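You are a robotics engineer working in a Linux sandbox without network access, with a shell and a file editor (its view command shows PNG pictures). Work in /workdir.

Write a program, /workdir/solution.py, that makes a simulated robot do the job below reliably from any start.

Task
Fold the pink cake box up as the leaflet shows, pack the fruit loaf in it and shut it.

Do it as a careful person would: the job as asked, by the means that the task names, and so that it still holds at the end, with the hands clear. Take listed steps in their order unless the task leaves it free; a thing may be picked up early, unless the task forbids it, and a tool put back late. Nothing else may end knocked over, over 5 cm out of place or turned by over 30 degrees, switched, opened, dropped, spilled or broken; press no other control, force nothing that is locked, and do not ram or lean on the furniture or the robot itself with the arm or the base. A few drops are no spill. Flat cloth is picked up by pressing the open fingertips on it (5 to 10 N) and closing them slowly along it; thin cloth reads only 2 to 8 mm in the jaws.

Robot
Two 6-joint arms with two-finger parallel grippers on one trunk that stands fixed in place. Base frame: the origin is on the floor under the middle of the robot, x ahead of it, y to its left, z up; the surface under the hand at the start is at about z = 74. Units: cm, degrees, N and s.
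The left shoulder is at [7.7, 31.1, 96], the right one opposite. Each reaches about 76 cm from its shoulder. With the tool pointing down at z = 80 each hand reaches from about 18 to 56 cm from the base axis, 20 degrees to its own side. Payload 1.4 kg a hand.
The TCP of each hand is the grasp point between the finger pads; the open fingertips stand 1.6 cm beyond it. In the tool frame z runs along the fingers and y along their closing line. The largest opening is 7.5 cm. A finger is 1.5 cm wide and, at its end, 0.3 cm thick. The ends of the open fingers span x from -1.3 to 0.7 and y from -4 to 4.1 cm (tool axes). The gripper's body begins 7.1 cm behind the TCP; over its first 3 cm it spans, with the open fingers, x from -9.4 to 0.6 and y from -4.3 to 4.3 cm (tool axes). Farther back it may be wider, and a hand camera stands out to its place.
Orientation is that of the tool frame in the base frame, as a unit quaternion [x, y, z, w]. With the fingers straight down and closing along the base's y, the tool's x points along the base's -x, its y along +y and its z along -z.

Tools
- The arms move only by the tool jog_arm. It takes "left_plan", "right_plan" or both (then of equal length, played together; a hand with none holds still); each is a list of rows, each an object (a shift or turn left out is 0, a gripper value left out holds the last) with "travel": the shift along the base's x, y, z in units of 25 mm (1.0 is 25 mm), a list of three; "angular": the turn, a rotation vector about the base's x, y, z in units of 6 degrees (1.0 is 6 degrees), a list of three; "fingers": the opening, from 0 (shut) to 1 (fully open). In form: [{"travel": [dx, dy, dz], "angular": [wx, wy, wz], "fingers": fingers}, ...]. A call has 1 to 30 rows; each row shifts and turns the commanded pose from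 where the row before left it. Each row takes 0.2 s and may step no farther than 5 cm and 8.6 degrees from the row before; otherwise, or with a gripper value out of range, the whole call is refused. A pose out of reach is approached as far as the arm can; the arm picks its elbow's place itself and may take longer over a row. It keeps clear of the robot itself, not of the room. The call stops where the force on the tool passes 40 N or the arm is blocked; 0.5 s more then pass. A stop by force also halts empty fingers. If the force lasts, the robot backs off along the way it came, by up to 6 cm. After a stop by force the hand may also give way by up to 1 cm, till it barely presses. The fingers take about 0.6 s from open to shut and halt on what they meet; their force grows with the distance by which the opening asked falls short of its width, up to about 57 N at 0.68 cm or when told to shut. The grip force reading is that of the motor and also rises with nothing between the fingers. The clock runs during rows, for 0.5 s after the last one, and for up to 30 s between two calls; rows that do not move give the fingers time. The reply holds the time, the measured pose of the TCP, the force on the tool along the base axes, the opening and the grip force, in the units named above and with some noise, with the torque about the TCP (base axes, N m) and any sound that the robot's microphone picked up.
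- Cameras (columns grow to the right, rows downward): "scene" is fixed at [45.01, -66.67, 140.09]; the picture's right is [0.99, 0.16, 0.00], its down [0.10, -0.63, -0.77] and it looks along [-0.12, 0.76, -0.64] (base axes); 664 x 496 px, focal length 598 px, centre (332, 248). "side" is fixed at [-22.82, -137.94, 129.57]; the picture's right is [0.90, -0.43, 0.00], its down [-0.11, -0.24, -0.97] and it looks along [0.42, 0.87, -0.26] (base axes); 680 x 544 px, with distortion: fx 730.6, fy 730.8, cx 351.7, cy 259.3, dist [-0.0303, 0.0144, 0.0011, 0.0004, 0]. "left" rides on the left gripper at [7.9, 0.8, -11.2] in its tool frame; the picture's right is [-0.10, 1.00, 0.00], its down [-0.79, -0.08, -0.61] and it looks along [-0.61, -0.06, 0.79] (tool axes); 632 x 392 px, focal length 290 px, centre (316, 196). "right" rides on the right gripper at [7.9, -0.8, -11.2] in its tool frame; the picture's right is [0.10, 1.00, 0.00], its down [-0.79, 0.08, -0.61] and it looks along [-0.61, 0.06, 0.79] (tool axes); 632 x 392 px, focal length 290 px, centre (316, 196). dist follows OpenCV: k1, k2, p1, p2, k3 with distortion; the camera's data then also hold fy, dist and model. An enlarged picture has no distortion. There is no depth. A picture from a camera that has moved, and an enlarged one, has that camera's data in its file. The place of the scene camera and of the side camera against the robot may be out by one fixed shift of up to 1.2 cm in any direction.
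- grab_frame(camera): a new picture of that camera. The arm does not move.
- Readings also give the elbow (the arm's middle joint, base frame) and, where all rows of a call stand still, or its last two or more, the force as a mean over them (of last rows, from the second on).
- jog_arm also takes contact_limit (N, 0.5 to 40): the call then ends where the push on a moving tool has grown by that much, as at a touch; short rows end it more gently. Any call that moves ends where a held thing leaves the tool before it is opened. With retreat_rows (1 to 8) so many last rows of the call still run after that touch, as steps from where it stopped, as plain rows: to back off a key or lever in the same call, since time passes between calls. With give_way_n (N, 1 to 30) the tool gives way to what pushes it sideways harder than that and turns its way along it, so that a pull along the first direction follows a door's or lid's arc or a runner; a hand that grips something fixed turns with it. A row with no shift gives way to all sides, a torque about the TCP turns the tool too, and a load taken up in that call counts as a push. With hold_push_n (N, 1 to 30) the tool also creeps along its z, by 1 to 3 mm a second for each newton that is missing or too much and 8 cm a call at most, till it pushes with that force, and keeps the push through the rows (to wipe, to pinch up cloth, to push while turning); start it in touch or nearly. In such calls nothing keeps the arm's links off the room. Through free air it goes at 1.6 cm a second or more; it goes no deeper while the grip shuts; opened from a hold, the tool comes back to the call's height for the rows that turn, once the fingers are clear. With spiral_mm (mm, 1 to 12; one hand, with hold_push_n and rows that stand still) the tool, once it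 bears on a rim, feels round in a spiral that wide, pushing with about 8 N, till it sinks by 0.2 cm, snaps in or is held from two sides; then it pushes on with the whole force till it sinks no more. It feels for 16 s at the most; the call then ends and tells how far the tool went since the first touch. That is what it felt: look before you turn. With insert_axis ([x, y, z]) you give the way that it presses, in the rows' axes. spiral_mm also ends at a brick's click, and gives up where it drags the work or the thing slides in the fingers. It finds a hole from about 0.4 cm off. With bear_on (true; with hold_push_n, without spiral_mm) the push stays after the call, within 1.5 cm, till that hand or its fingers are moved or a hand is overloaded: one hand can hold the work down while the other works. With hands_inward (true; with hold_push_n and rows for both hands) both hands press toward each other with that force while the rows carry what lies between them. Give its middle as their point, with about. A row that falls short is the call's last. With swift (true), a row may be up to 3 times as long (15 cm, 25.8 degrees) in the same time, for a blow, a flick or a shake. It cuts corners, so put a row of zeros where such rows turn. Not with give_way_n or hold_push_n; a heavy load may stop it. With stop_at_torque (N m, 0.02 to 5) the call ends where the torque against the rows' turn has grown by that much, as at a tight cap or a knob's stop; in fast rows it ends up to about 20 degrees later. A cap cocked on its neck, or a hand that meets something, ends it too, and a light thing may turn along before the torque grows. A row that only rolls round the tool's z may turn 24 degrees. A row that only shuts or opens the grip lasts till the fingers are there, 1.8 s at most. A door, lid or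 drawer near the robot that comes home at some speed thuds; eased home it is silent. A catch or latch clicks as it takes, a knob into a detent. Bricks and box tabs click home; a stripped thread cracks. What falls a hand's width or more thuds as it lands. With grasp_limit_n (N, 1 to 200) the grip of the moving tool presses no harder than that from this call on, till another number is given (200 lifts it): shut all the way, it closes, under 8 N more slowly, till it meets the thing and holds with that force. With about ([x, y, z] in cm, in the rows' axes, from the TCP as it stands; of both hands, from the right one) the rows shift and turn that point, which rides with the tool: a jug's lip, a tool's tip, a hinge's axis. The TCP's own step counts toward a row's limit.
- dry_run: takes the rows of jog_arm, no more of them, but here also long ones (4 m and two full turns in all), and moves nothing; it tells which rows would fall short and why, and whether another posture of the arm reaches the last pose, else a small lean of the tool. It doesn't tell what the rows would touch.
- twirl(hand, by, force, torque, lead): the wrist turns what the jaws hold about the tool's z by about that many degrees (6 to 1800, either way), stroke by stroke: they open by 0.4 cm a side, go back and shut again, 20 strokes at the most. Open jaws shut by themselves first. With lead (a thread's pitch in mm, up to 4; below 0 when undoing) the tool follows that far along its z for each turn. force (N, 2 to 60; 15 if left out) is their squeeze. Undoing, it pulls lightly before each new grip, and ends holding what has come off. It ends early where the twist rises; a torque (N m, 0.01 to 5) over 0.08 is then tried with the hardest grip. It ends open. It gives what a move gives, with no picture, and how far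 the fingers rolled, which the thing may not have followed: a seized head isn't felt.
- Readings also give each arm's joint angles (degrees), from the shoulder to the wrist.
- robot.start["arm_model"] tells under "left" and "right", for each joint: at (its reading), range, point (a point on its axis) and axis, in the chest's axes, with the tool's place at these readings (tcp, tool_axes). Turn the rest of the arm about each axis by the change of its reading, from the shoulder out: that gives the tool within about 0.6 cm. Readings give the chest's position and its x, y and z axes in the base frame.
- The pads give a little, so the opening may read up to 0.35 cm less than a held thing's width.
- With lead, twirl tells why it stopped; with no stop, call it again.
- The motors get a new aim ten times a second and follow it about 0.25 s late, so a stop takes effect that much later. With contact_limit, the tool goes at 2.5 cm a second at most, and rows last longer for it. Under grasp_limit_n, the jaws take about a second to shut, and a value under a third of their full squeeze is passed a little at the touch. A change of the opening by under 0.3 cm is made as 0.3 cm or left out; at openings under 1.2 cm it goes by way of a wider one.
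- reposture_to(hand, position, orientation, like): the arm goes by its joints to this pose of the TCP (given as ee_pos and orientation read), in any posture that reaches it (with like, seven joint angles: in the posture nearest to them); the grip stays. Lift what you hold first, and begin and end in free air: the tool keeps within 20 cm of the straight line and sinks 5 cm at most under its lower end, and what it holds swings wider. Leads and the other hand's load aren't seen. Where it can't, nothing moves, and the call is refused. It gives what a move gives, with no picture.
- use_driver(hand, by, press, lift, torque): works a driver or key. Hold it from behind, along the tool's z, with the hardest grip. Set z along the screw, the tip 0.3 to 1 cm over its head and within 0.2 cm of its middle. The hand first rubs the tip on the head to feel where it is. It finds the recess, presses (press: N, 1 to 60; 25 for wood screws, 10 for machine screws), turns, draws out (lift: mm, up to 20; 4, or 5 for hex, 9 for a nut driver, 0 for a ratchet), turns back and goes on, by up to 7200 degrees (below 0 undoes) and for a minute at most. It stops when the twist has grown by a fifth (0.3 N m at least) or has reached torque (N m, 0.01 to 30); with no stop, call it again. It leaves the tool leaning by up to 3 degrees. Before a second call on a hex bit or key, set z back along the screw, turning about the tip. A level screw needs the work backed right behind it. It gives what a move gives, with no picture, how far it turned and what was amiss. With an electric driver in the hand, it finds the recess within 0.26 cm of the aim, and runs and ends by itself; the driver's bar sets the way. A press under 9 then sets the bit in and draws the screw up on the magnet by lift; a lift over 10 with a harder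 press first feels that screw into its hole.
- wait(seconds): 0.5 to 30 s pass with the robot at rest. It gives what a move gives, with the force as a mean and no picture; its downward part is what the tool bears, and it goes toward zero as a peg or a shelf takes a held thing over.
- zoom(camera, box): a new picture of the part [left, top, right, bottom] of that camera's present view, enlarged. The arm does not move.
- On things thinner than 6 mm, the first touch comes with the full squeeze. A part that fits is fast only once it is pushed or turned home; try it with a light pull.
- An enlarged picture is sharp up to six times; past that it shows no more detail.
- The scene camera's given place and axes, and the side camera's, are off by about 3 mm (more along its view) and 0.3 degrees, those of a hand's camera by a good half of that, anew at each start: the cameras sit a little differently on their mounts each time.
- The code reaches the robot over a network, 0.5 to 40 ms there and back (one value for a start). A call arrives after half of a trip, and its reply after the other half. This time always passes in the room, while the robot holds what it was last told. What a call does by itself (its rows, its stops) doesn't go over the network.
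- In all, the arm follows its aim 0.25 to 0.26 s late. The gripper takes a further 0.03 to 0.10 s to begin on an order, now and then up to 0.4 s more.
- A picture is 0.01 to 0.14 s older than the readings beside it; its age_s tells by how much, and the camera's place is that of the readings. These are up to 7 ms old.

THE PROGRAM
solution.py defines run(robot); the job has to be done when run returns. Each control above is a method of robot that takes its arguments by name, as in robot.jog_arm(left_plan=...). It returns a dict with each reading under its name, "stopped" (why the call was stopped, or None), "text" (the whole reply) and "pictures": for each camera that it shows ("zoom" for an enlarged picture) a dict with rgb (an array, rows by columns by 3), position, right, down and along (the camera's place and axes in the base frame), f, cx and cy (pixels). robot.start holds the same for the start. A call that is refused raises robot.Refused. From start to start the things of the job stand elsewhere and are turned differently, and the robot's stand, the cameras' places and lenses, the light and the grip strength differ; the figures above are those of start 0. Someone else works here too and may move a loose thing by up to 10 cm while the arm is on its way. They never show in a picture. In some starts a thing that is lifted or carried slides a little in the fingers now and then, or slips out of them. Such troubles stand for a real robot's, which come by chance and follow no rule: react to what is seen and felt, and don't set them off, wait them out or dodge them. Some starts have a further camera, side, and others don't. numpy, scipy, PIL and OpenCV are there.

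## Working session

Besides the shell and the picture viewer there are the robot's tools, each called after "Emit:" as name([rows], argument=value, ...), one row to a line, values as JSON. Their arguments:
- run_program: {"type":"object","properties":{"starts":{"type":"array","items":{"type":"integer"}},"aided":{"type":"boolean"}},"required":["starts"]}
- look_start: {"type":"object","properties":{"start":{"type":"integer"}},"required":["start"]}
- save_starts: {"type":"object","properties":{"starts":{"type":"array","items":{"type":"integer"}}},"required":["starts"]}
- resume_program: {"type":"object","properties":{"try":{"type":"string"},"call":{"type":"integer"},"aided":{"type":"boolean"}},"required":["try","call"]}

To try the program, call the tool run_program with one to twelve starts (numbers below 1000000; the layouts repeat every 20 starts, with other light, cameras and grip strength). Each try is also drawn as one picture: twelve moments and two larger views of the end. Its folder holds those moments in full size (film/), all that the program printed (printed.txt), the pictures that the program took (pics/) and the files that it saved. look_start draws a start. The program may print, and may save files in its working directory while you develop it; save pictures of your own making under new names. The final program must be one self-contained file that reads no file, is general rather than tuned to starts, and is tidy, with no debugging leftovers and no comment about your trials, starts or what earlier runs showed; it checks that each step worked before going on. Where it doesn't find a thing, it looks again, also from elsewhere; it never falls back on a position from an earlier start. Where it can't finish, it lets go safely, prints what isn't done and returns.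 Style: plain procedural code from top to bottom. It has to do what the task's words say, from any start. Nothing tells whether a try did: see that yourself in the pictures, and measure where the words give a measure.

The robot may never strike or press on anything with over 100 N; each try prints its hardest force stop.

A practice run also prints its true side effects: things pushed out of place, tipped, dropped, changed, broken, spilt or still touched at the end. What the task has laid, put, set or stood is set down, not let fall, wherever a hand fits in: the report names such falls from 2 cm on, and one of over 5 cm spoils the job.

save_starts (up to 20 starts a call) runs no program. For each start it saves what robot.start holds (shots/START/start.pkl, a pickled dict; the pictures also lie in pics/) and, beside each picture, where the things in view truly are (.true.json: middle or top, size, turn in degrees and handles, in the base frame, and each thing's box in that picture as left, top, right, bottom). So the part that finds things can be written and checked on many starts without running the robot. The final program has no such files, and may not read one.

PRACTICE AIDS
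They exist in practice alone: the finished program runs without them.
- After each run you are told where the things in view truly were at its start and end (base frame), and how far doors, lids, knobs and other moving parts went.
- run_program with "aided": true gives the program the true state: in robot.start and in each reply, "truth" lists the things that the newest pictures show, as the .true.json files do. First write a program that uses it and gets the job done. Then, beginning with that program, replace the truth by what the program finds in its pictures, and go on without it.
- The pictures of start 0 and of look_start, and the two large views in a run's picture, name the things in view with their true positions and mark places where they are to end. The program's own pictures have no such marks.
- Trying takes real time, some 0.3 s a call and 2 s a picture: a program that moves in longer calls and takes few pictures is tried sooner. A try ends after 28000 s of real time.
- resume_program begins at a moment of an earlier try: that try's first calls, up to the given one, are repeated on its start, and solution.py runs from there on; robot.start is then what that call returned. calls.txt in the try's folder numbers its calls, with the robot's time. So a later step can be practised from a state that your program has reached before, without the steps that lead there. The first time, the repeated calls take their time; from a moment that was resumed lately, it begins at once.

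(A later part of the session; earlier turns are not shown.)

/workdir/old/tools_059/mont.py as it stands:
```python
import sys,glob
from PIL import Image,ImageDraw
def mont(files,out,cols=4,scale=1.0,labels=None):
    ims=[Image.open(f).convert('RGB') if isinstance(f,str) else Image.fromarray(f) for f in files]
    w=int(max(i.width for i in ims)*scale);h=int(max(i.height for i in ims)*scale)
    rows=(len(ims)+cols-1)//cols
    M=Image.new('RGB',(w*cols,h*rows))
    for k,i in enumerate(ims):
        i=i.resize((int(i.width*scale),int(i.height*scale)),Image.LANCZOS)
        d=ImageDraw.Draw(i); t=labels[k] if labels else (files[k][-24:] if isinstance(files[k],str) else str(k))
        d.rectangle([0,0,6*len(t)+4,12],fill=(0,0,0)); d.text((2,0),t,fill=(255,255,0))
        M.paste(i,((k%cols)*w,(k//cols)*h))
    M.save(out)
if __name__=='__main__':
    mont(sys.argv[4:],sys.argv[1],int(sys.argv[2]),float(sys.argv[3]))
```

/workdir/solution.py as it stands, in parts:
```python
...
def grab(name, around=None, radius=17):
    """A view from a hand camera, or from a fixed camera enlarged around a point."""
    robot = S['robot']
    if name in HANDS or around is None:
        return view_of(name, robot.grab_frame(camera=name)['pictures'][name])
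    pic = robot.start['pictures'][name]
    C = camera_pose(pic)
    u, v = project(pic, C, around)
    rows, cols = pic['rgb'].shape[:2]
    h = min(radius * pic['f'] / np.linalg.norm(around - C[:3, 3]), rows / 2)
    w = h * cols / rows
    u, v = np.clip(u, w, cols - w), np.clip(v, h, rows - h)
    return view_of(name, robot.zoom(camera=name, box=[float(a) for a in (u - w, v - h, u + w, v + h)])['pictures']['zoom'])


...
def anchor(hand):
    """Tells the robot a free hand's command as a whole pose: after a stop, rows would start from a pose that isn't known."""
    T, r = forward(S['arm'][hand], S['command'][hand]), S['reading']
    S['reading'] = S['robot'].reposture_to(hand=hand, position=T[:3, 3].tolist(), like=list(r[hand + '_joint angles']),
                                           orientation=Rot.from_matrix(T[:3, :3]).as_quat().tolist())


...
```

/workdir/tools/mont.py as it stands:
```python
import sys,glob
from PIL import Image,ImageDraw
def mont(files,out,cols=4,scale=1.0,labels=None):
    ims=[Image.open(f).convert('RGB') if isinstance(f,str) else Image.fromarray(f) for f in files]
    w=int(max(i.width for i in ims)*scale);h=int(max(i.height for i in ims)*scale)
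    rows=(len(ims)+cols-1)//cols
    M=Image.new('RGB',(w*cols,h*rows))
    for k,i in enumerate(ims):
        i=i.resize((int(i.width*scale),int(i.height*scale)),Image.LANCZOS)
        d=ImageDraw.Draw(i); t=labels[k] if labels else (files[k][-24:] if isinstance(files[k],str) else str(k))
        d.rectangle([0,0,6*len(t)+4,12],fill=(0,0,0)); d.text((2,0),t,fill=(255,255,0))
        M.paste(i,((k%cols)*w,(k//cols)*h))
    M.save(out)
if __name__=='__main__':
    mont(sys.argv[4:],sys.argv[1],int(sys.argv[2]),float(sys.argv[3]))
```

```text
truly, at the end (base frame, cm): pink cake box middle [33.4, -2.0, 74.1], turned -4.0 degrees; fruit loaf middle [32.7, -2.1, 75.8], turned 176.0 degrees; pink cake box wall top middle [33.1, -6.9, 79.5], turned to 88.7 degrees (shut 90.0, open 0.0); pink cake box front wall middle [33.0, -7.2, 76.8], turned to 89.5 degrees (shut 90.0, open 0.0); pink cake box inner wall middle [33.1, -6.5, 76.8], turned to 90.6 degrees (shut 90.0, open 0.0); pink cake box lid flap middle [33.1, -6.0, 77.1], turned to 86.4 degrees (shut 90.0, open 0.0); pink cake box left side middle [25.8, -1.5, 76.8], turned to 89.9 degrees (shut 90.0, open 0.0); pink cake box lid middle [33.5, -1.3, 79.4], turned to 93.4 degrees (shut 90.0, open 0.0); pink cake box left lid wing middle [26.3, -1.0, 77.6], turned to 91.0 degrees (shut 90.0, open 0.0); pink cake box right side middle [41.1, -2.6, 76.8], turned to 89.9 degrees (shut 90.0, open 0.0); pink cake box right lid wing middle [40.6, -2.1, 77.6], turned to 92.2 degrees (shut 90.0, open 0.0); pink cake box left back ear middle [29.1, 3.1, 76.8], turned to 90.2 degrees (shut 90.0, open 0.0); pink cake box back wall middle [33.8, 3.2, 76.8], turned to 87.7 degrees (shut 90.0, open 0.0); pink cake box right back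 ear middle [38.5, 2.4, 76.8], turned to 89.9 degrees (shut 90.0, open 0.0)
truly, parts that move: pink cake box right lid wing turns from 90 (shut) to 0 (open) degrees: 0 at the start, 0 to 157.5 on the way, 92.2 at the end; pink cake box lid turns from 90 (shut) to 0 (open) degrees: -0 at the start, -0.4 to 93.6 on the way, 93.4 at the end; pink cake box right back ear turns from 90 (shut) to 0 (open) degrees: 0 at the start, -27.9 to 153.1 on the way, 89.9 at the end; pink cake box lid flap turns from 90 (shut) to 0 (open) degrees: -0 at the start, -16.9 to 115.7 on the way, 86.4 at the end; pink cake box back wall turns from 90 (shut) to 0 (open) degrees: -0 at the start, -0.7 to 90.5 on the way, 87.7 at the end; pink cake box front wall turns from 90 (shut) to 0 (open) degrees: -0 at the start, -0.5 to 90.6 on the way, 89.5 at the end; pink cake box wall top turns from 90 (shut) to 0 (open) degrees: -0 at the start, -0.1 to 97.5 on the way, 88.7 at the end; pink cake box right side turns from 90 (shut) to 0 (open) degrees: -0 at the start, -0 to 146.3 on the way, 89.9 at the end
The box is folded, packed and shut.

start 116: the program ran to its end; ended at 777 s after 470 calls; force stops 0; side effects: none; picture: runs/103_start116/film.png
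truly, at the start (base frame, cm): pink cake box middle [28.7, 17.2, 74.1], turned -23.0 degrees; fruit loaf middle [34.6, -8.3, 75.5], turned -3.0 degrees; pink cake box inside top [28.7, 17.4, 74.3], turned -23.0 degrees; pink cake box lid middle [34.6, 31.1, 74.1], turned to -0.0 degrees (shut 90.0, open 0.0); pink cake box back wall middle [31.8, 24.4, 74.1], turned to -0.0 degrees (shut 90.0, open 0.0); pink cake box right lid wing middle [43.0, 27.8, 74.1], turned to 0.0 degrees (shut 90.0, open 0.0); pink cake box lid flap middle [37.4, 37.4, 74.1], turned to -0.0 degrees (shut 90.0, open 0.0); pink cake box left lid wing middle [26.5, 34.9, 74.1], turned to 0.0 degrees (shut 90.0, open 0.0); pink cake box right back ear middle [41.2, 20.3, 74.1], turned to 0.0 degrees (shut 90.0, open 0.0); pink cake box left back ear middle [22.3, 28.4, 74.1], turned to 0.0 degrees (shut 90.0, open 0.0); pink cake box right side middle [38.1, 13.2, 74.1], turned to -0.0 degrees (shut 90.0, open 0.0); pink cake box left side middle [19.2, 21.3, 74.1], turned to -0.0 degrees (shut 90.0, open 0.0); pink cake box front wall middle [25.6, 10.1, 74.1], turned to -0.0 degrees (shut 90.0, open 0.0); pink cake box right front ear middle [35.0, 6.0, 74.1], turned to -0.0 degrees (shut 90.0, open 0.0); pink cake box left front ear middle [16.1, 14.2, 74.1], turned to -0.0 degrees (shut 90.0, open 0.0); pink cake box wall top middle [24.4, 7.3, 74.1], turned to -0.0 degrees (shut 90.0, open 0.0)
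truly, at the end (base frame, cm): pink cake box middle [32.8, -1.7, 74.1], turned -3.0 degrees; pink cake box inside top [32.8, -1.5, 74.3], turned -3.0 degrees; pink cake box front wall middle [32.4, -6.9, 76.8], turned to 89.5 degrees (shut 90.0, open 0.0); pink cake box wall top middle [32.5, -6.5, 79.5], turned to 88.0 degrees (shut 90.0, open 0.0); pink cake box inner wall middle [32.5, -6.2, 76.9], turned to 91.2 degrees (shut 90.0, open 0.0); pink cake box lid flap middle [32.5, -5.7, 77.1], turned to 86.4 degrees (shut 90.0, open 0.0); pink cake box left side middle [25.1, -1.2, 76.8], turned to 89.7 degrees (shut 90.0, open 0.0); pink cake box lid middle [32.8, -1.0, 79.4], turned to 93.4 degrees (shut 90.0, open 0.0); pink cake box left lid wing middle [25.6, -0.8, 77.6], turned to 90.1 degrees (shut 90.0, open 0.0); pink cake box left back ear middle [28.3, 3.4, 76.8], turned to 89.7 degrees (shut 90.0, open 0.0); pink cake box right side middle [40.4, -2.2, 76.8], turned to 89.7 degrees (shut 90.0, open 0.0); pink cake box back wall middle [33.1, 3.6, 76.8], turned to 87.7 degrees (shut 90.0, open 0.0)
truly, parts that move: pink cake box lid turns from 90 (shut) to 0 (open) degrees: -0 at the start, -5.2 to 93.6 on the way, 93.4 at the end; pink cake box back wall turns from 90 (shut) to 0 (open) degrees: -0 at the start, -0.6 to 90.5 on the way, 87.7 at the end; pink cake box right lid wing turns from 90 (shut) to 0 (open) degrees: 0 at the start, 0 to 156.3 on the way, 90.9 at the end; pink cake box lid flap turns from 90 (shut) to 0 (open) degrees: -0 at the start, -17.7 to 114.4 on the way, 86.4 at the end; pink cake box left lid wing turns from 90 (shut) to 0 (open) degrees: 0 at the start, 0 to 154.7 on the way, 90.1 at the end; pink cake box right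 back ear turns from 90 (shut) to 0 (open) degrees: 0 at the start, -27.9 to 152 on the way, 89.5 at the end; pink cake box left back ear turns from 90 (shut) to 0 (open) degrees: 0 at the start, -23.6 to 164 on the way, 89.7 at the end; pink cake box right side turns from 90 (shut) to 0 (open) degrees: -0 at the start, -0 to 146.7 on the way, 89.7 at the end
The box is folded, packed and shut.

start 117: the program ran to its end; ended at 689 s after 406 calls; force stops 0; side effects: none; picture: runs/103_start117/film.png
truly, at the start (base frame, cm): pink cake box middle [37.4, 1.9, 74.1], turned -100.0 degrees; fruit loaf middle [40.1, -21.6, 75.5], turned -105.0 degrees; pink cake box inside top [37.5, 1.9, 74.3], turned -100.0 degrees; pink cake box right side middle [35.6, -8.2, 74.1], turned to -0.0 degrees (shut 90.0, open 0.0); pink cake box right back ear middle [43.2, -9.6, 74.1], turned to 0.0 degrees (shut 90.0, open 0.0); pink cake box right front ear middle [27.9, -6.9, 74.1], turned to -0.0 degrees (shut 90.0, open 0.0); pink cake box right lid wing middle [50.9, -9.7, 74.1], turned to 0.0 degrees (shut 90.0, open 0.0); pink cake box back wall middle [45.1, 0.5, 74.1], turned to -0.0 degrees (shut 90.0, open 0.0); pink cake box front wall middle [29.7, 3.3, 74.1], turned to -0.0 degrees (shut 90.0, open 0.0); pink cake box wall top middle [26.7, 3.8, 74.1], turned to -0.0 degrees (shut 90.0, open 0.0); pink cake box lid middle [52.3, -0.8, 74.1], turned to -0.0 degrees (shut 90.0, open 0.0); pink cake box inner wall middle [23.8, 4.3, 74.1], turned to -0.0 degrees (shut 90.0, open 0.0); cake box leaflet middle [65.9, 44.6, 87.3], turned -92.0 degrees; pink cake box lid flap middle [59.0, -2.0, 74.1], turned to -0.0 degrees (shut 90.0,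 open 0.0); pink cake box left side middle [39.2, 12.1, 74.1], turned to -0.0 degrees (shut 90.0, open 0.0); pink cake box left back ear middle [46.8, 10.7, 74.1], turned to 0.0 degrees (shut 90.0, open 0.0)
truly, at the end (base frame, cm): pink cake box middle [32.6, -2.7, 74.1], turned -3.0 degrees; fruit loaf middle [32.5, -2.7, 75.8], turned 177.0 degrees; pink cake box front wall middle [32.3, -7.8, 76.8], turned to 89.5 degrees (shut 90.0, open 0.0); pink cake box wall top middle [32.3, -7.5, 79.4], turned to 90.7 degrees (shut 90.0, open 0.0); pink cake box inner wall middle [32.4, -7.1, 76.8], turned to 88.6 degrees (shut 90.0, open 0.0); pink cake box lid flap middle [32.4, -6.7, 77.0], turned to 86.1 degrees (shut 90.0, open 0.0); pink cake box left side middle [25.0, -2.2, 76.8], turned to 89.8 degrees (shut 90.0, open 0.0); pink cake box lid middle [32.7, -2.0, 79.3], turned to 93.7 degrees (shut 90.0, open 0.0); pink cake box left lid wing middle [25.5, -1.7, 77.5], turned to 90.7 degrees (shut 90.0, open 0.0); pink cake box right side middle [40.3, -3.1, 76.8], turned to 89.7 degrees (shut 90.0, open 0.0); pink cake box left back ear middle [28.2, 2.4, 76.8], turned to 89.5 degrees (shut 90.0, open 0.0); pink cake box back wall middle [32.9, 2.6, 76.8], turned to 87.7 degrees (shut 90.0, open 0.0); pink cake box right back ear middle [37.6, 1.9, 76.8], turned to 89.5 degrees (shut 90.0, open 0.0)
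truly, parts that move: pink cake box right side turns from 90 (shut) to 0 (open) degrees: -0 at the start, -0 to 144.7 on the way, 89.7 at the end; pink cake box right back ear turns from 90 (shut) to 0 (open) degrees: 0 at the start, -23.6 to 151.1 on the way, 89.5 at the end; pink cake box right front ear turns from 90 (shut) to 0 (open) degrees: -0 at the start, -23.6 to 149 on the way, 89.6 at the end; pink cake box right lid wing turns from 90 (shut) to 0 (open) degrees: 0 at the start, 0 to 157 on the way, 91.5 at the end; pink cake box back wall turns from 90 (shut) to 0 (open) degrees: -0 at the start, -0.9 to 90.5 on the way, 87.7 at the end; pink cake box front wall turns from 90 (shut) to 0 (open) degrees: -0 at the start, -1.1 to 90.8 on the way, 89.5 at the end; pink cake box wall top turns from 90 (shut) to 0 (open) degrees: -0 at the start, -0 to 97.6 on the way, 90.7 at the end; pink cake box lid turns from 90 (shut) to 0 (open) degrees: -0 at the start, -3.4 to 93.7 on the way, 93.7 at the end
The box is folded, packed and shut.

start 118: the program ran to its end; ended at 825 s after 501 calls; force stops 0; side effects: fruit loaf broken; picture: runs/103_start118/film.png
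truly, at the start (base frame, cm): pink cake box middle [41.0, 21.3, 74.1], turned 1.0 degrees; fruit loaf middle [41.2, -5.2, 75.5], turned 126.0 degrees; pink cake box inside top [41.0, 21.5, 74.3], turned 1.0 degrees; pink cake box left back ear middle [30.5, 28.8, 74.1], turned to 0.0 degrees (shut 90.0, open 0.0); pink cake box left lid wing middle [31.7, 36.5, 74.1], turned to 0.0 degrees (shut 90.0, open 0.0); pink cake box left side middle [30.7, 21.1, 74.1], turned to -0.0 degrees (shut 90.0, open 0.0); pink cake box back wall middle [40.8, 29.1, 74.1], turned to -0.0 degrees (shut 90.0, open 0.0); pink cake box lid middle [40.7, 36.4, 74.1], turned to -0.0 degrees (shut 90.0, open 0.0); pink cake box lid flap middle [40.5, 43.2, 74.1], turned to -0.0 degrees (shut 90.0, open 0.0); pink cake box left front ear middle [30.8, 13.3, 74.1], turned to -0.0 degrees (shut 90.0, open 0.0); pink cake box right lid wing middle [49.7, 36.8, 74.1], turned to 0.0 degrees (shut 90.0, open 0.0); pink cake box front wall middle [41.1, 13.5, 74.1], turned to -0.0 degrees (shut 90.0, open 0.0); pink cake box right back ear middle [51.1, 29.3, 74.1], turned to 0.0 degrees (shut 90.0, open 0.0); pink cake box wall top middle [41.2, 10.5, 74.1], turned to -0.0 degrees (shut 90.0, open 0.0); pink cake box right side middle [51.3, 21.5, 74.1], turned to -0.0 degrees (shut 90.0, open 0.0); pink cake box inner wall middle [41.3, 7.5, 74.1], turned to 0.0 degrees (shut 90.0, open 0.0)
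truly, at the end (base frame, cm): pink cake box middle [33.0, -2.5, 74.1], turned -4.0 degrees; fruit loaf middle [33.2, -2.8, 75.6], turned 176.0 degrees; pink cake box wall top middle [32.7, -7.4, 79.5], turned to 88.8 degrees (shut 90.0, open 0.0); pink cake box front wall middle [32.7, -7.7, 76.8], turned to 89.5 degrees (shut 90.0, open 0.0); pink cake box inner wall middle [32.8, -7.0, 76.8], turned to 90.4 degrees (shut 90.0, open 0.0); pink cake box lid flap middle [32.8, -6.5, 76.9], turned to 85.3 degrees (shut 90.0, open 0.0); pink cake box left side middle [25.4, -2.0, 76.8], turned to 90.0 degrees (shut 90.0, open 0.0); pink cake box lid middle [33.1, -1.8, 79.3], turned to 94.5 degrees (shut 90.0, open 0.0); pink cake box left lid wing middle [25.9, -1.5, 77.5], turned to 91.7 degrees (shut 90.0, open 0.0); pink cake box right side middle [40.7, -3.0, 76.8], turned to 89.9 degrees (shut 90.0, open 0.0); pink cake box right lid wing middle [40.2, -2.4, 77.5], turned to 92.2 degrees (shut 90.0, open 0.0); pink cake box left back ear middle [28.6, 2.6, 76.8], turned to 89.5 degrees (shut 90.0, open 0.0); pink cake box back wall middle [33.4, 2.7, 76.8], turned to 87.7 degrees (shut 90.0, open 0.0)
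truly, parts that move: pink cake box left back ear turns from 90 (shut) to 0 (open) degrees: 0 at the start, -27.9 to 156.4 on the way, 89.5 at the end; pink cake box left lid wing turns from 90 (shut) to 0 (open) degrees: 0 at the start, 0 to 155.4 on the way, 91.7 at the end; pink cake box left side turns from 90 (shut) to 0 (open) degrees: -0 at the start, -0 to 146.8 on the way, 90 at the end; pink cake box back wall turns from 90 (shut) to 0 (open) degrees: -0 at the start, -0.6 to 90.5 on the way, 87.7 at the end; pink cake box lid turns from 90 (shut) to 0 (open) degrees: -0 at the start, -3.7 to 95.6 on the way, 94.5 at the end; pink cake box lid flap turns from 90 (shut) to 0 (open) degrees: -0 at the start, -18.7 to 120.2 on the way, 85.3 at the end; pink cake box left front ear turns from 90 (shut) to 0 (open) degrees: -0 at the start, -27.9 to 146.6 on the way, 89.6 at the end; pink cake box right lid wing turns from 90 (shut) to 0 (open) degrees: 0 at the start, 0 to 157 on the way, 92.2 at the end
The box is folded, packed and shut.

start 119: the program ran to its end; ended at 697 s after 402 calls; force stops 0; side effects: none; picture: runs/103_start119/film.png
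truly, at the start (base frame, cm): pink cake box middle [37.2, 20.6, 74.1], turned -104.0 degrees; fruit loaf middle [34.6, -2.6, 75.5], turned 161.0 degrees; pink cake box inside top [37.4, 20.6, 74.3], turned -104.0 degrees; pink cake box left front ear middle [32.2, 32.5, 74.1], turned to -0.0 degrees (shut 90.0, open 0.0); pink cake box wall top middle [26.7, 23.3, 74.1], turned to -0.0 degrees (shut 90.0, open 0.0); pink cake box front wall middle [29.6, 22.5, 74.1], turned to -0.0 degrees (shut 90.0, open 0.0); pink cake box inner wall middle [23.9, 24.0, 74.1], turned to -0.0 degrees (shut 90.0, open 0.0); pink cake box left side middle [39.8, 30.6, 74.1], turned to -0.0 degrees (shut 90.0, open 0.0); pink cake box right front ear middle [27.2, 12.5, 74.1], turned to -0.0 degrees (shut 90.0, open 0.0); pink cake box right side middle [34.7, 10.6, 74.1], turned to -0.0 degrees (shut 90.0, open 0.0); pink cake box right back ear middle [42.2, 8.7, 74.1], turned to 0.0 degrees (shut 90.0, open 0.0); pink cake box left back ear middle [47.3, 28.7, 74.1], turned to 0.0 degrees (shut 90.0, open 0.0); pink cake box back wall middle [44.8, 18.7, 74.1], turned to -0.0 degrees (shut 90.0, open 0.0); pink cake box right lid wing middle [49.9, 8.1, 74.1], turned to 0.0 degrees (shut 90.0, open 0.0); pink cake box left lid wing middle [54.3, 25.5, 74.1], turned to 0.0 degrees (shut 90.0, open 0.0); pink cake box lid middle [51.9, 16.9, 74.1], turned to -0.0 degrees (shut 90.0, open 0.0)
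truly, at the end (base frame, cm): pink cake box middle [32.9, -1.9, 74.1], turned -3.0 degrees; pink cake box wall top middle [32.7, -6.7, 79.4], turned to 90.8 degrees (shut 90.0, open 0.0); pink cake box front wall middle [32.7, -7.0, 76.8], turned to 89.5 degrees (shut 90.0, open 0.0); pink cake box inner wall middle [32.7, -6.3, 76.8], turned to 88.5 degrees (shut 90.0, open 0.0); pink cake box lid flap middle [32.7, -5.9, 77.1], turned to 86.4 degrees (shut 90.0, open 0.0); pink cake box left side middle [25.3, -1.5, 76.8], turned to 89.9 degrees (shut 90.0, open 0.0); pink cake box lid middle [32.9, -1.1, 79.4], turned to 93.4 degrees (shut 90.0, open 0.0); pink cake box left lid wing middle [25.8, -1.0, 77.6], turned to 91.9 degrees (shut 90.0, open 0.0); pink cake box right side middle [40.6, -2.2, 76.8], turned to 89.7 degrees (shut 90.0, open 0.0); pink cake box left back ear middle [28.4, 3.2, 76.8], turned to 89.6 degrees (shut 90.0, open 0.0); pink cake box back wall middle [33.1, 3.4, 76.8], turned to 87.7 degrees (shut 90.0, open 0.0); pink cake box right back ear middle [37.9, 2.8, 76.8], turned to 89.5 degrees (shut 90.0, open 0.0)
truly, parts that move: pink cake box left front ear turns from 90 (shut) to 0 (open) degrees: -0 at the start, -26.6 to 147.6 on the way, 89.6 at the end; pink cake box wall top turns from 90 (shut) to 0 (open) degrees: -0 at the start, -0 to 97.5 on the way, 90.8 at the end; pink cake box front wall turns from 90 (shut) to 0 (open) degrees: -0 at the start, -0.8 to 90.5 on the way, 89.5 at the end; pink cake box inner wall turns from 90 (shut) to 0 (open) degrees: -0 at the start, -0 to 108.2 on the way, 88.5 at the end; pink cake box left side turns from 90 (shut) to 0 (open) degrees: -0 at the start, -0 to 145.8 on the way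, 89.9 at the end; pink cake box right front ear turns from 90 (shut) to 0 (open) degrees: -0 at the start, -25.9 to 149.7 on the way, 89.6 at the end; pink cake box right side turns from 90 (shut) to 0 (open) degrees: -0 at the start, -0 to 145.5 on the way, 89.7 at the end; pink cake box right back ear turns from 90 (shut) to 0 (open) degrees: 0 at the start, -25.8 to 152.5 on the way, 89.5 at the end
The box is folded, packed and shut.

start 122: the program ran to its end; ended at 742 s after 441 calls; force stops 0; side effects: none; picture: runs/103_start122/film.png
truly, at the start (base frame, cm): pink cake box middle [42.2, 16.2, 74.1], turned -52.0 degrees; fruit loaf middle [34.4, -3.3, 75.5], turned -133.0 degrees; pink cake box inside top [42.4, 16.3, 74.3], turned -52.0 degrees; pink cake box inner wall middle [31.4, 7.7, 74.1], turned to -0.0 degrees (shut 90.0, open 0.0); pink cake box wall top middle [33.7, 9.5, 74.1], turned to -0.0 degrees (shut 90.0, open 0.0); pink cake box front wall middle [36.1, 11.4, 74.1], turned to -0.0 degrees (shut 90.0, open 0.0); pink cake box right front ear middle [42.5, 3.3, 74.1], turned to -0.0 degrees (shut 90.0, open 0.0); pink cake box left front ear middle [29.8, 19.5, 74.1], turned to -0.0 degrees (shut 90.0, open 0.0); pink cake box left side middle [35.9, 24.3, 74.1], turned to -0.0 degrees (shut 90.0, open 0.0); pink cake box left back ear middle [42.0, 29.1, 74.1], turned to 0.0 degrees (shut 90.0, open 0.0); pink cake box right side middle [48.6, 8.1, 74.1], turned to -0.0 degrees (shut 90.0, open 0.0); pink cake box back wall middle [48.4, 21.0, 74.1], turned to -0.0 degrees (shut 90.0, open 0.0); pink cake box left lid wing middle [48.8, 32.7, 74.1], turned to 0.0 degrees (shut 90.0, open 0.0); pink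 cake box lid middle [54.1, 25.5, 74.1], turned to -0.0 degrees (shut 90.0, open 0.0); pink cake box right back ear middle [54.7, 12.9, 74.1], turned to 0.0 degrees (shut 90.0, open 0.0); pink cake box lid flap middle [59.5, 29.7, 74.1], turned to -0.0 degrees (shut 90.0, open 0.0)
truly, at the end (base frame, cm): pink cake box middle [32.8, -2.8, 74.1], turned -3.0 degrees; fruit loaf middle [32.6, -2.6, 75.8], turned 177.0 degrees; pink cake box wall top middle [32.5, -7.7, 79.5], turned to 88.2 degrees (shut 90.0, open 0.0); pink cake box front wall middle [32.5, -8.0, 76.8], turned to 89.5 degrees (shut 90.0, open 0.0); pink cake box inner wall middle [32.5, -7.3, 76.9], turned to 91.1 degrees (shut 90.0, open 0.0); pink cake box lid flap middle [32.5, -6.8, 77.1], turned to 86.6 degrees (shut 90.0, open 0.0); pink cake box left side middle [25.1, -2.4, 76.8], turned to 89.7 degrees (shut 90.0, open 0.0); pink cake box left lid wing middle [25.7, -1.9, 77.6], turned to 92.1 degrees (shut 90.0, open 0.0); pink cake box lid middle [32.8, -2.1, 79.4], turned to 93.2 degrees (shut 90.0, open 0.0); pink cake box right side middle [40.4, -3.2, 76.8], turned to 89.7 degrees (shut 90.0, open 0.0); pink cake box right lid wing middle [39.9, -2.7, 77.6], turned to 93.2 degrees (shut 90.0, open 0.0); pink cake box left back ear middle [28.3, 2.3, 76.8], turned to 89.8 degrees (shut 90.0, open 0.0); pink cake box back wall middle [33.1, 2.4, 76.8], turned to 87.7 degrees (shut 90.0, open 0.0)
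truly, parts that move: pink cake box inner wall turns from 90 (shut) to 0 (open) degrees: -0 at the start, -0 to 110 on the way, 91.1 at the end; pink cake box wall top turns from 90 (shut) to 0 (open) degrees: -0 at the start, -0 to 97.5 on the way, 88.2 at the end; pink cake box front wall turns from 90 (shut) to 0 (open) degrees: -0 at the start, -1.1 to 90.6 on the way, 89.5 at the end; pink cake box right front ear turns from 90 (shut) to 0 (open) degrees: -0 at the start, -27.9 to 149.9 on the way, 89.6 at the end; pink cake box left front ear turns from 90 (shut) to 0 (open) degrees: -0 at the start, -26.9 to 149.1 on the way, 89.6 at the end; pink cake box left side turns from 90 (shut) to 0 (open) degrees: -0 at the start, -0 to 145.9 on the way, 89.7 at the end; pink cake box left back ear turns from 90 (shut) to 0 (open) degrees: 0 at the start, -26.9 to 160.2 on the way, 89.8 at the end; pink cake box right side turns from 90 (shut) to 0 (open) degrees: -0 at the start, -0 to 146.6 on the way, 89.7 at the end
The box is folded, packed and shut.

start 124: the program ran to its end; ended at 745 s after 437 calls; force stops 0; side effects: none; picture: runs/103_start124/film.png
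truly, at the start (base frame, cm): pink cake box middle [46.2, 22.1, 74.1], turned 177.0 degrees; fruit loaf middle [47.2, -13.1, 75.5], turned -115.0 degrees; pink cake box inside top [46.2, 21.9, 74.3], turned 177.0 degrees; pink cake box right side middle [35.9, 22.7, 74.1], turned to -0.0 degrees (shut 90.0, open 0.0); pink cake box right front ear middle [36.4, 30.4, 74.1], turned to -0.0 degrees (shut 90.0, open 0.0); pink cake box right back ear middle [35.5, 15.0, 74.1], turned to 0.0 degrees (shut 90.0, open 0.0); pink cake box front wall middle [46.7, 29.9, 74.1], turned to -0.0 degrees (shut 90.0, open 0.0); pink cake box wall top middle [46.8, 32.9, 74.1], turned to -0.0 degrees (shut 90.0, open 0.0); pink cake box back wall middle [45.7, 14.3, 74.1], turned to -0.0 degrees (shut 90.0, open 0.0); pink cake box inner wall middle [47.0, 35.8, 74.1], turned to 0.0 degrees (shut 90.0, open 0.0); pink cake box right lid wing middle [36.3, 7.3, 74.1], turned to 0.0 degrees (shut 90.0, open 0.0); pink cake box lid middle [45.3, 7.0, 74.1], turned to -0.0 degrees (shut 90.0, open 0.0); pink cake box left side middle [56.5, 21.5, 74.1], turned to -0.0 degrees (shut 90.0, open 0.0); pink cake box left front ear middle [56.9, 29.2, 74.1], turned to -0.0 degrees (shut 90.0, open 0.0); pink cake box left back ear middle [56.0, 13.7, 74.1], turned to 0.0 degrees (shut 90.0, open 0.0); pink cake box lid flap middle [44.9, 0.2, 74.1], turned to -0.0 degrees (shut 90.0, open 0.0)
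truly, at the end (base frame, cm): pink cake box middle [33.6, -2.4, 74.1], turned -1.0 degrees; fruit loaf middle [33.5, -2.4, 75.8], turned 179.0 degrees; pink cake box front wall middle [33.5, -7.6, 76.8], turned to 89.5 degrees (shut 90.0, open 0.0); pink cake box wall top middle [33.5, -7.3, 79.5], turned to 88.3 degrees (shut 90.0, open 0.0); pink cake box inner wall middle [33.5, -6.9, 76.9], turned to 90.9 degrees (shut 90.0, open 0.0); pink cake box lid flap middle [33.5, -6.4, 77.1], turned to 86.5 degrees (shut 90.0, open 0.0); pink cake box left side middle [25.9, -2.3, 76.8], turned to 89.7 degrees (shut 90.0, open 0.0); pink cake box left lid wing middle [26.4, -1.8, 77.6], turned to 91.7 degrees (shut 90.0, open 0.0); pink cake box lid middle [33.6, -1.7, 79.4], turned to 93.2 degrees (shut 90.0, open 0.0); pink cake box right side middle [41.2, -2.6, 76.8], turned to 89.7 degrees (shut 90.0, open 0.0); pink cake box right lid wing middle [40.7, -2.0, 77.6], turned to 92.1 degrees (shut 90.0, open 0.0); pink cake box left back ear middle [28.9, 2.5, 76.8], turned to 89.5 degrees (shut 90.0, open 0.0); pink cake box back wall middle [33.6, 2.8, 76.8], turned to 87.7 degrees (shut 90.0, open 0.0); pink cake box right back ear middle [38.4, 2.3, 76.8], turned to 89.5 degrees (shut 90.0, open 0.0)
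truly, parts that move: pink cake box right side turns from 90 (shut) to 0 (open) degrees: -0 at the start, -0 to 145.7 on the way, 89.7 at the end; pink cake box right front ear turns from 90 (shut) to 0 (open) degrees: -0 at the start, -26.2 to 149.1 on the way, 89.6 at the end; pink cake box right back ear turns from 90 (shut) to 0 (open) degrees: 0 at the start, -26.2 to 150.1 on the way, 89.5 at the end; pink cake box front wall turns from 90 (shut) to 0 (open) degrees: -0 at the start, -2 to 90.6 on the way, 89.5 at the end; pink cake box wall top turns from 90 (shut) to 0 (open) degrees: -0 at the start, -0.1 to 97.6 on the way, 88.3 at the end; pink cake box back wall turns from 90 (shut) to 0 (open) degrees: -0 at the start, -0.7 to 90.5 on the way, 87.7 at the end; pink cake box inner wall turns from 90 (shut) to 0 (open) degrees: 0 at the start, 0 to 107.4 on the way, 90.9 at the end; pink cake box right lid wing turns from 90 (shut) to 0 (open) degrees: 0 at the start, 0 to 156.5 on the way, 92.1 at the end
The box is folded, packed and shut.
```

```bash
cd /workdir
cp solution.py old/solution_103.py; grep -n reposture runs/103_*/calls.txt | awk -F: '{print $1,$2}' | sed 's|runs/||;s|/calls.txt||' | awk '{a[$1]=a[$1]" "$2} END{for(k in a)print k,a[k]}' | sort; for s in 113 118; do echo == $s; sed 's/jog_arm/j/;s/grab_frame/G/;s/reposture_to/REP/;s/\.[0-9] s / /' runs/103_start$s/calls.txt | sed -n '1,30p;365,470p' | tr '\n' ';'; echo; done
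```

```text
103_start111  239 244
103_start113  229 234 281 286 459 463 474 479 538 542 573 577 604 609
103_start118  406 411
== 113
1 2 G;2 2 G;3 2 G;4 3 j;5 6 j;6 7 j;7 8 j;8 8 G;9 10 j;10 11 j;11 12 j;12 13 j;13 17 j;14 21 j;15 22 j;16 23 j;17 25 j;18 27 j;19 27 G;20 28 j;21 31 j;22 32 j;23 34 j;24 35 j;25 37 j;26 43 j;27 45 j;28 46 j;29 50 j;30 50 G;365 655 j;366 655 G;367 655 G;368 657 j;369 659 j;370 665 j;371 674 wait;372 677 j;373 677 j;374 679 j;375 681 j;376 682 j;377 685 j;378 685 G;379 685 G;380 688 j;381 690 j;382 692 j;383 693 j;384 694 j;385 694 G;386 695 j;387 697 j;388 699 j;389 699 G;390 699 G;391 701 j;392 703 j;393 709 j;394 718 wait;395 721 j;396 721 j;397 723 j;398 724 j;399 726 j;400 730 j;401 730 G;402 730 G;403 733 j;404 735 j;405 738 j;406 739 j;407 740 j;408 740 G;409 741 j;410 743 j;411 745 j;412 745 G;413 745 G;414 747 j;415 749 j;416 749 j;417 751 j;418 753 j;419 757 j;420 766 wait;421 768 j;422 769 j;423 770 j;424 772 j;425 773 j;426 775 j;427 776 j;428 778 j;429 778 G;430 778 G;431 780 j;432 782 j;433 783 j;434 783 G;435 783 G;436 784 G;437 784 j;438 787 j;439 788 j;440 789 j;441 790 j;442 791 j;443 791 G;444 793 j;445 797 j;446 801 j;447 804 j;448 805 j;449 806 j;450 808 j;451 809 j;452 810 j;453 812 j;454 813 j;455 814 j;456 814 G;457 815 j;458 816 j;459 817 REP;460 818 j;461 819 j;462 821 j;463 821 REP;464 822 j;465 825 j;466 826 j;467 826 G;468 826 G;469 826 G;470 826 G;
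== 118
1 2 G;2 2 G;3 2 G;4 3 j;5 7 j;6 8 j;7 8 j;8 9 j;9 10 j;10 10 G;11 11 j;12 12 j;13 13 j;14 14 j;15 15 j;16 16 j;17 16 G;18 18 j;19 19 j;20 20 j;21 21 j;22 25 j;23 29 j;24 30 j;25 31 j;26 32 j;27 34 j;28 34 G;29 35 j;30 38 j;365 636 j;366 638 j;367 638 G;368 638 G;369 640 j;370 642 j;371 642 j;372 644 j;373 646 j;374 651 j;375 659 wait;376 662 j;377 662 j;378 664 j;379 665 j;380 666 j;381 668 j;382 669 j;383 671 j;384 671 G;385 671 G;386 674 j;387 676 j;388 677 j;389 677 G;390 677 G;391 677 G;392 678 j;393 680 j;394 681 j;395 682 j;396 682 G;397 684 j;398 685 j;399 686 j;400 687 j;401 694 j;402 698 j;403 699 j;404 700 j;405 701 j;406 702 REP;407 703 j;408 704 j;409 705 j;410 707 j;411 708 REP;412 709 j;413 711 j;414 712 j;415 712 G;416 712 G;417 712 G;418 712 G;419 715 j;420 717 j;421 718 j;422 719 j;423 721 j;424 721 G;425 722 G;426 722 G;427 722 G;428 723 j;429 726 j;430 727 j;431 728 j;432 728 j;433 729 j;434 729 G;435 732 j;436 732 j;437 736 j;438 740 j;439 744 j;440 744 j;441 745 j;442 746 j;443 748 j;444 749 j;445 751 j;446 753 j;447 753 j;448 755 j;449 755 G;450 756 j;451 759 j;452 760 j;453 761 j;454 763 j;455 764 j;456 768 j;457 769 j;458 769 G;459 769 G;460 771 j;461 774 j;462 774 G;463 774 G;464 776 j;465 779 j;466 780 j;467 782 j;468 784 j;469 784 G;470 786 j;
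```

View /workdir/runs/103_start118/film.png

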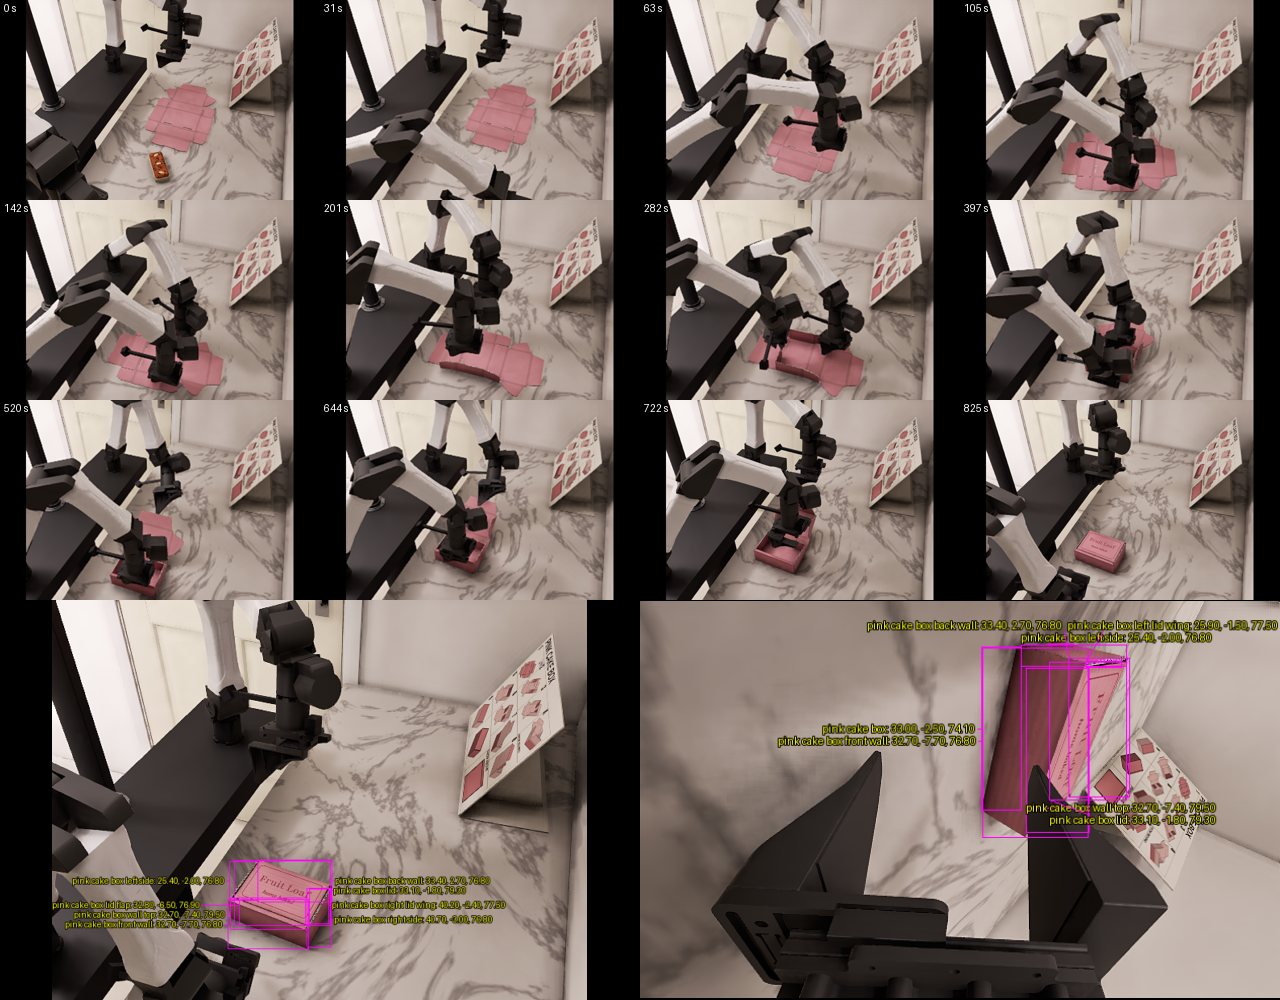

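```bash
cd /workdir && for s in 118 113; do ls runs/103_start$s/pics/*.png | sed 's|.*/||;s/.png//' | tail -50 | tr '\n' ' '; echo; done
```

```text
304_right 317_left 318_right 320_right 331_left 332_right 346_left 347_right 350_right 359_right 364_left 365_right 377_left 378_right 384_right 388_left 389_right 401_left 402_right 408_right 412_left 413_right 430_left 431_right 435_scene 436_right 437_side 442_right 461_scene 462_right 463_left 464_side 470_right 471_scene 472_right 473_side 480_right 495_right 505_left 506_right 509_left 510_right 516_right 518_right 520_right 522_right 524_right 526_right 548_left 549_right 
411_right 423_left 424_right 431_right 435_left 436_right 447_left 448_right 455_right 459_left 460_right 477_left 478_right 482_scene 483_right 484_side 491_right 504_right 516_scene 517_right 518_left 519_side 532_scene 533_right 534_left 535_side 538_right 549_right 558_right 559_scene 560_right 561_side 568_right 584_right 595_scene 596_right 597_left 598_side 601_right 610_right 619_right 630_scene 631_right 632_left 633_side 639_right 640_scene 641_right 642_side 648_right 
```

```bash
cd /workdir && R=runs/103_start118/pics; python3 tools/mont.py v/a.png 3 0.62 $R/437_side.png $R/442_right.png $R/464_side.png $R/473_side.png $R/480_right.png $R/495_right.png;  R=runs/103_start113/pics; python3 tools/mont.py v/b.png 3 0.62 $R/484_side.png $R/491_right.png $R/504_right.png $R/519_side.png $R/517_right.png $R/535_side.png $R/538_right.png $R/568_right.png $R/642_side.png
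```

```text
(no output)
```

View /workdir/v/a.png

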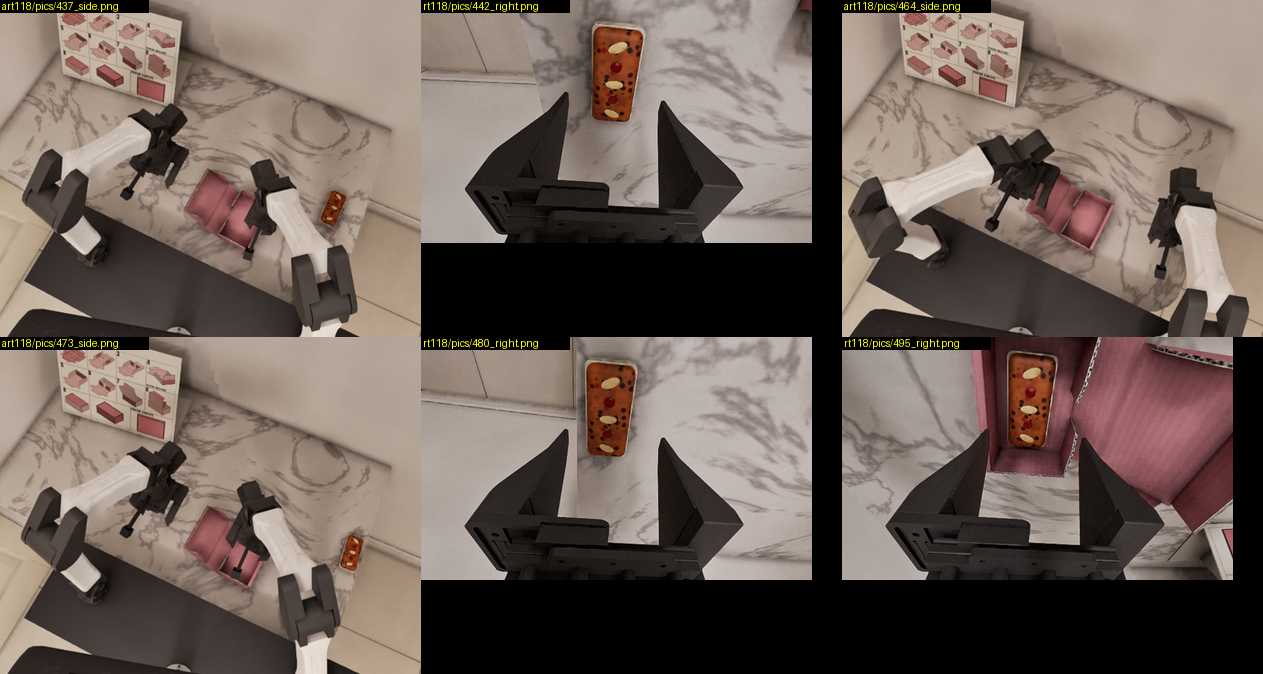

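View /workdir/v/b.png

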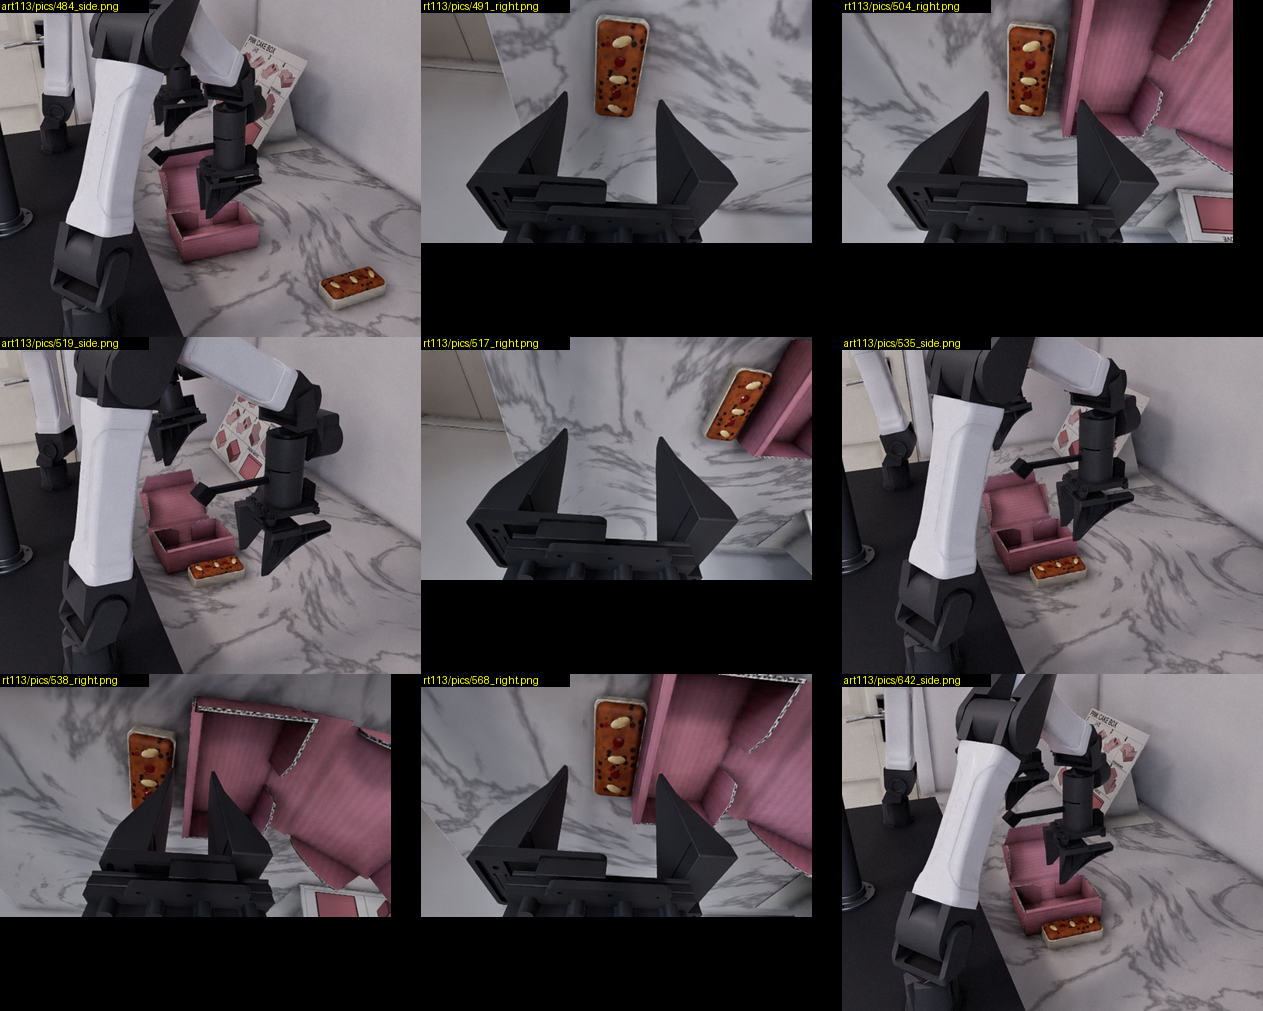

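```bash
cd /workdir && cat > solution.py <<'EOF'
def run(robot):
    r = robot.start
    print([l[:200] for l in r['text'].split('\n') if l.startswith(('right_ee','right_force','right_width','stop','heard','clock'))])
    for c in ('right', 'side'):
        g = robot.grab_frame(camera=c)
        print([(t['name'], t['centre'], t.get('yaw'), t.get('tilt')) for t in g.get('truth', []) if t['name'] in ('fruit loaf', 'pink cake box')])
EOF
```

```text
(no output)
```

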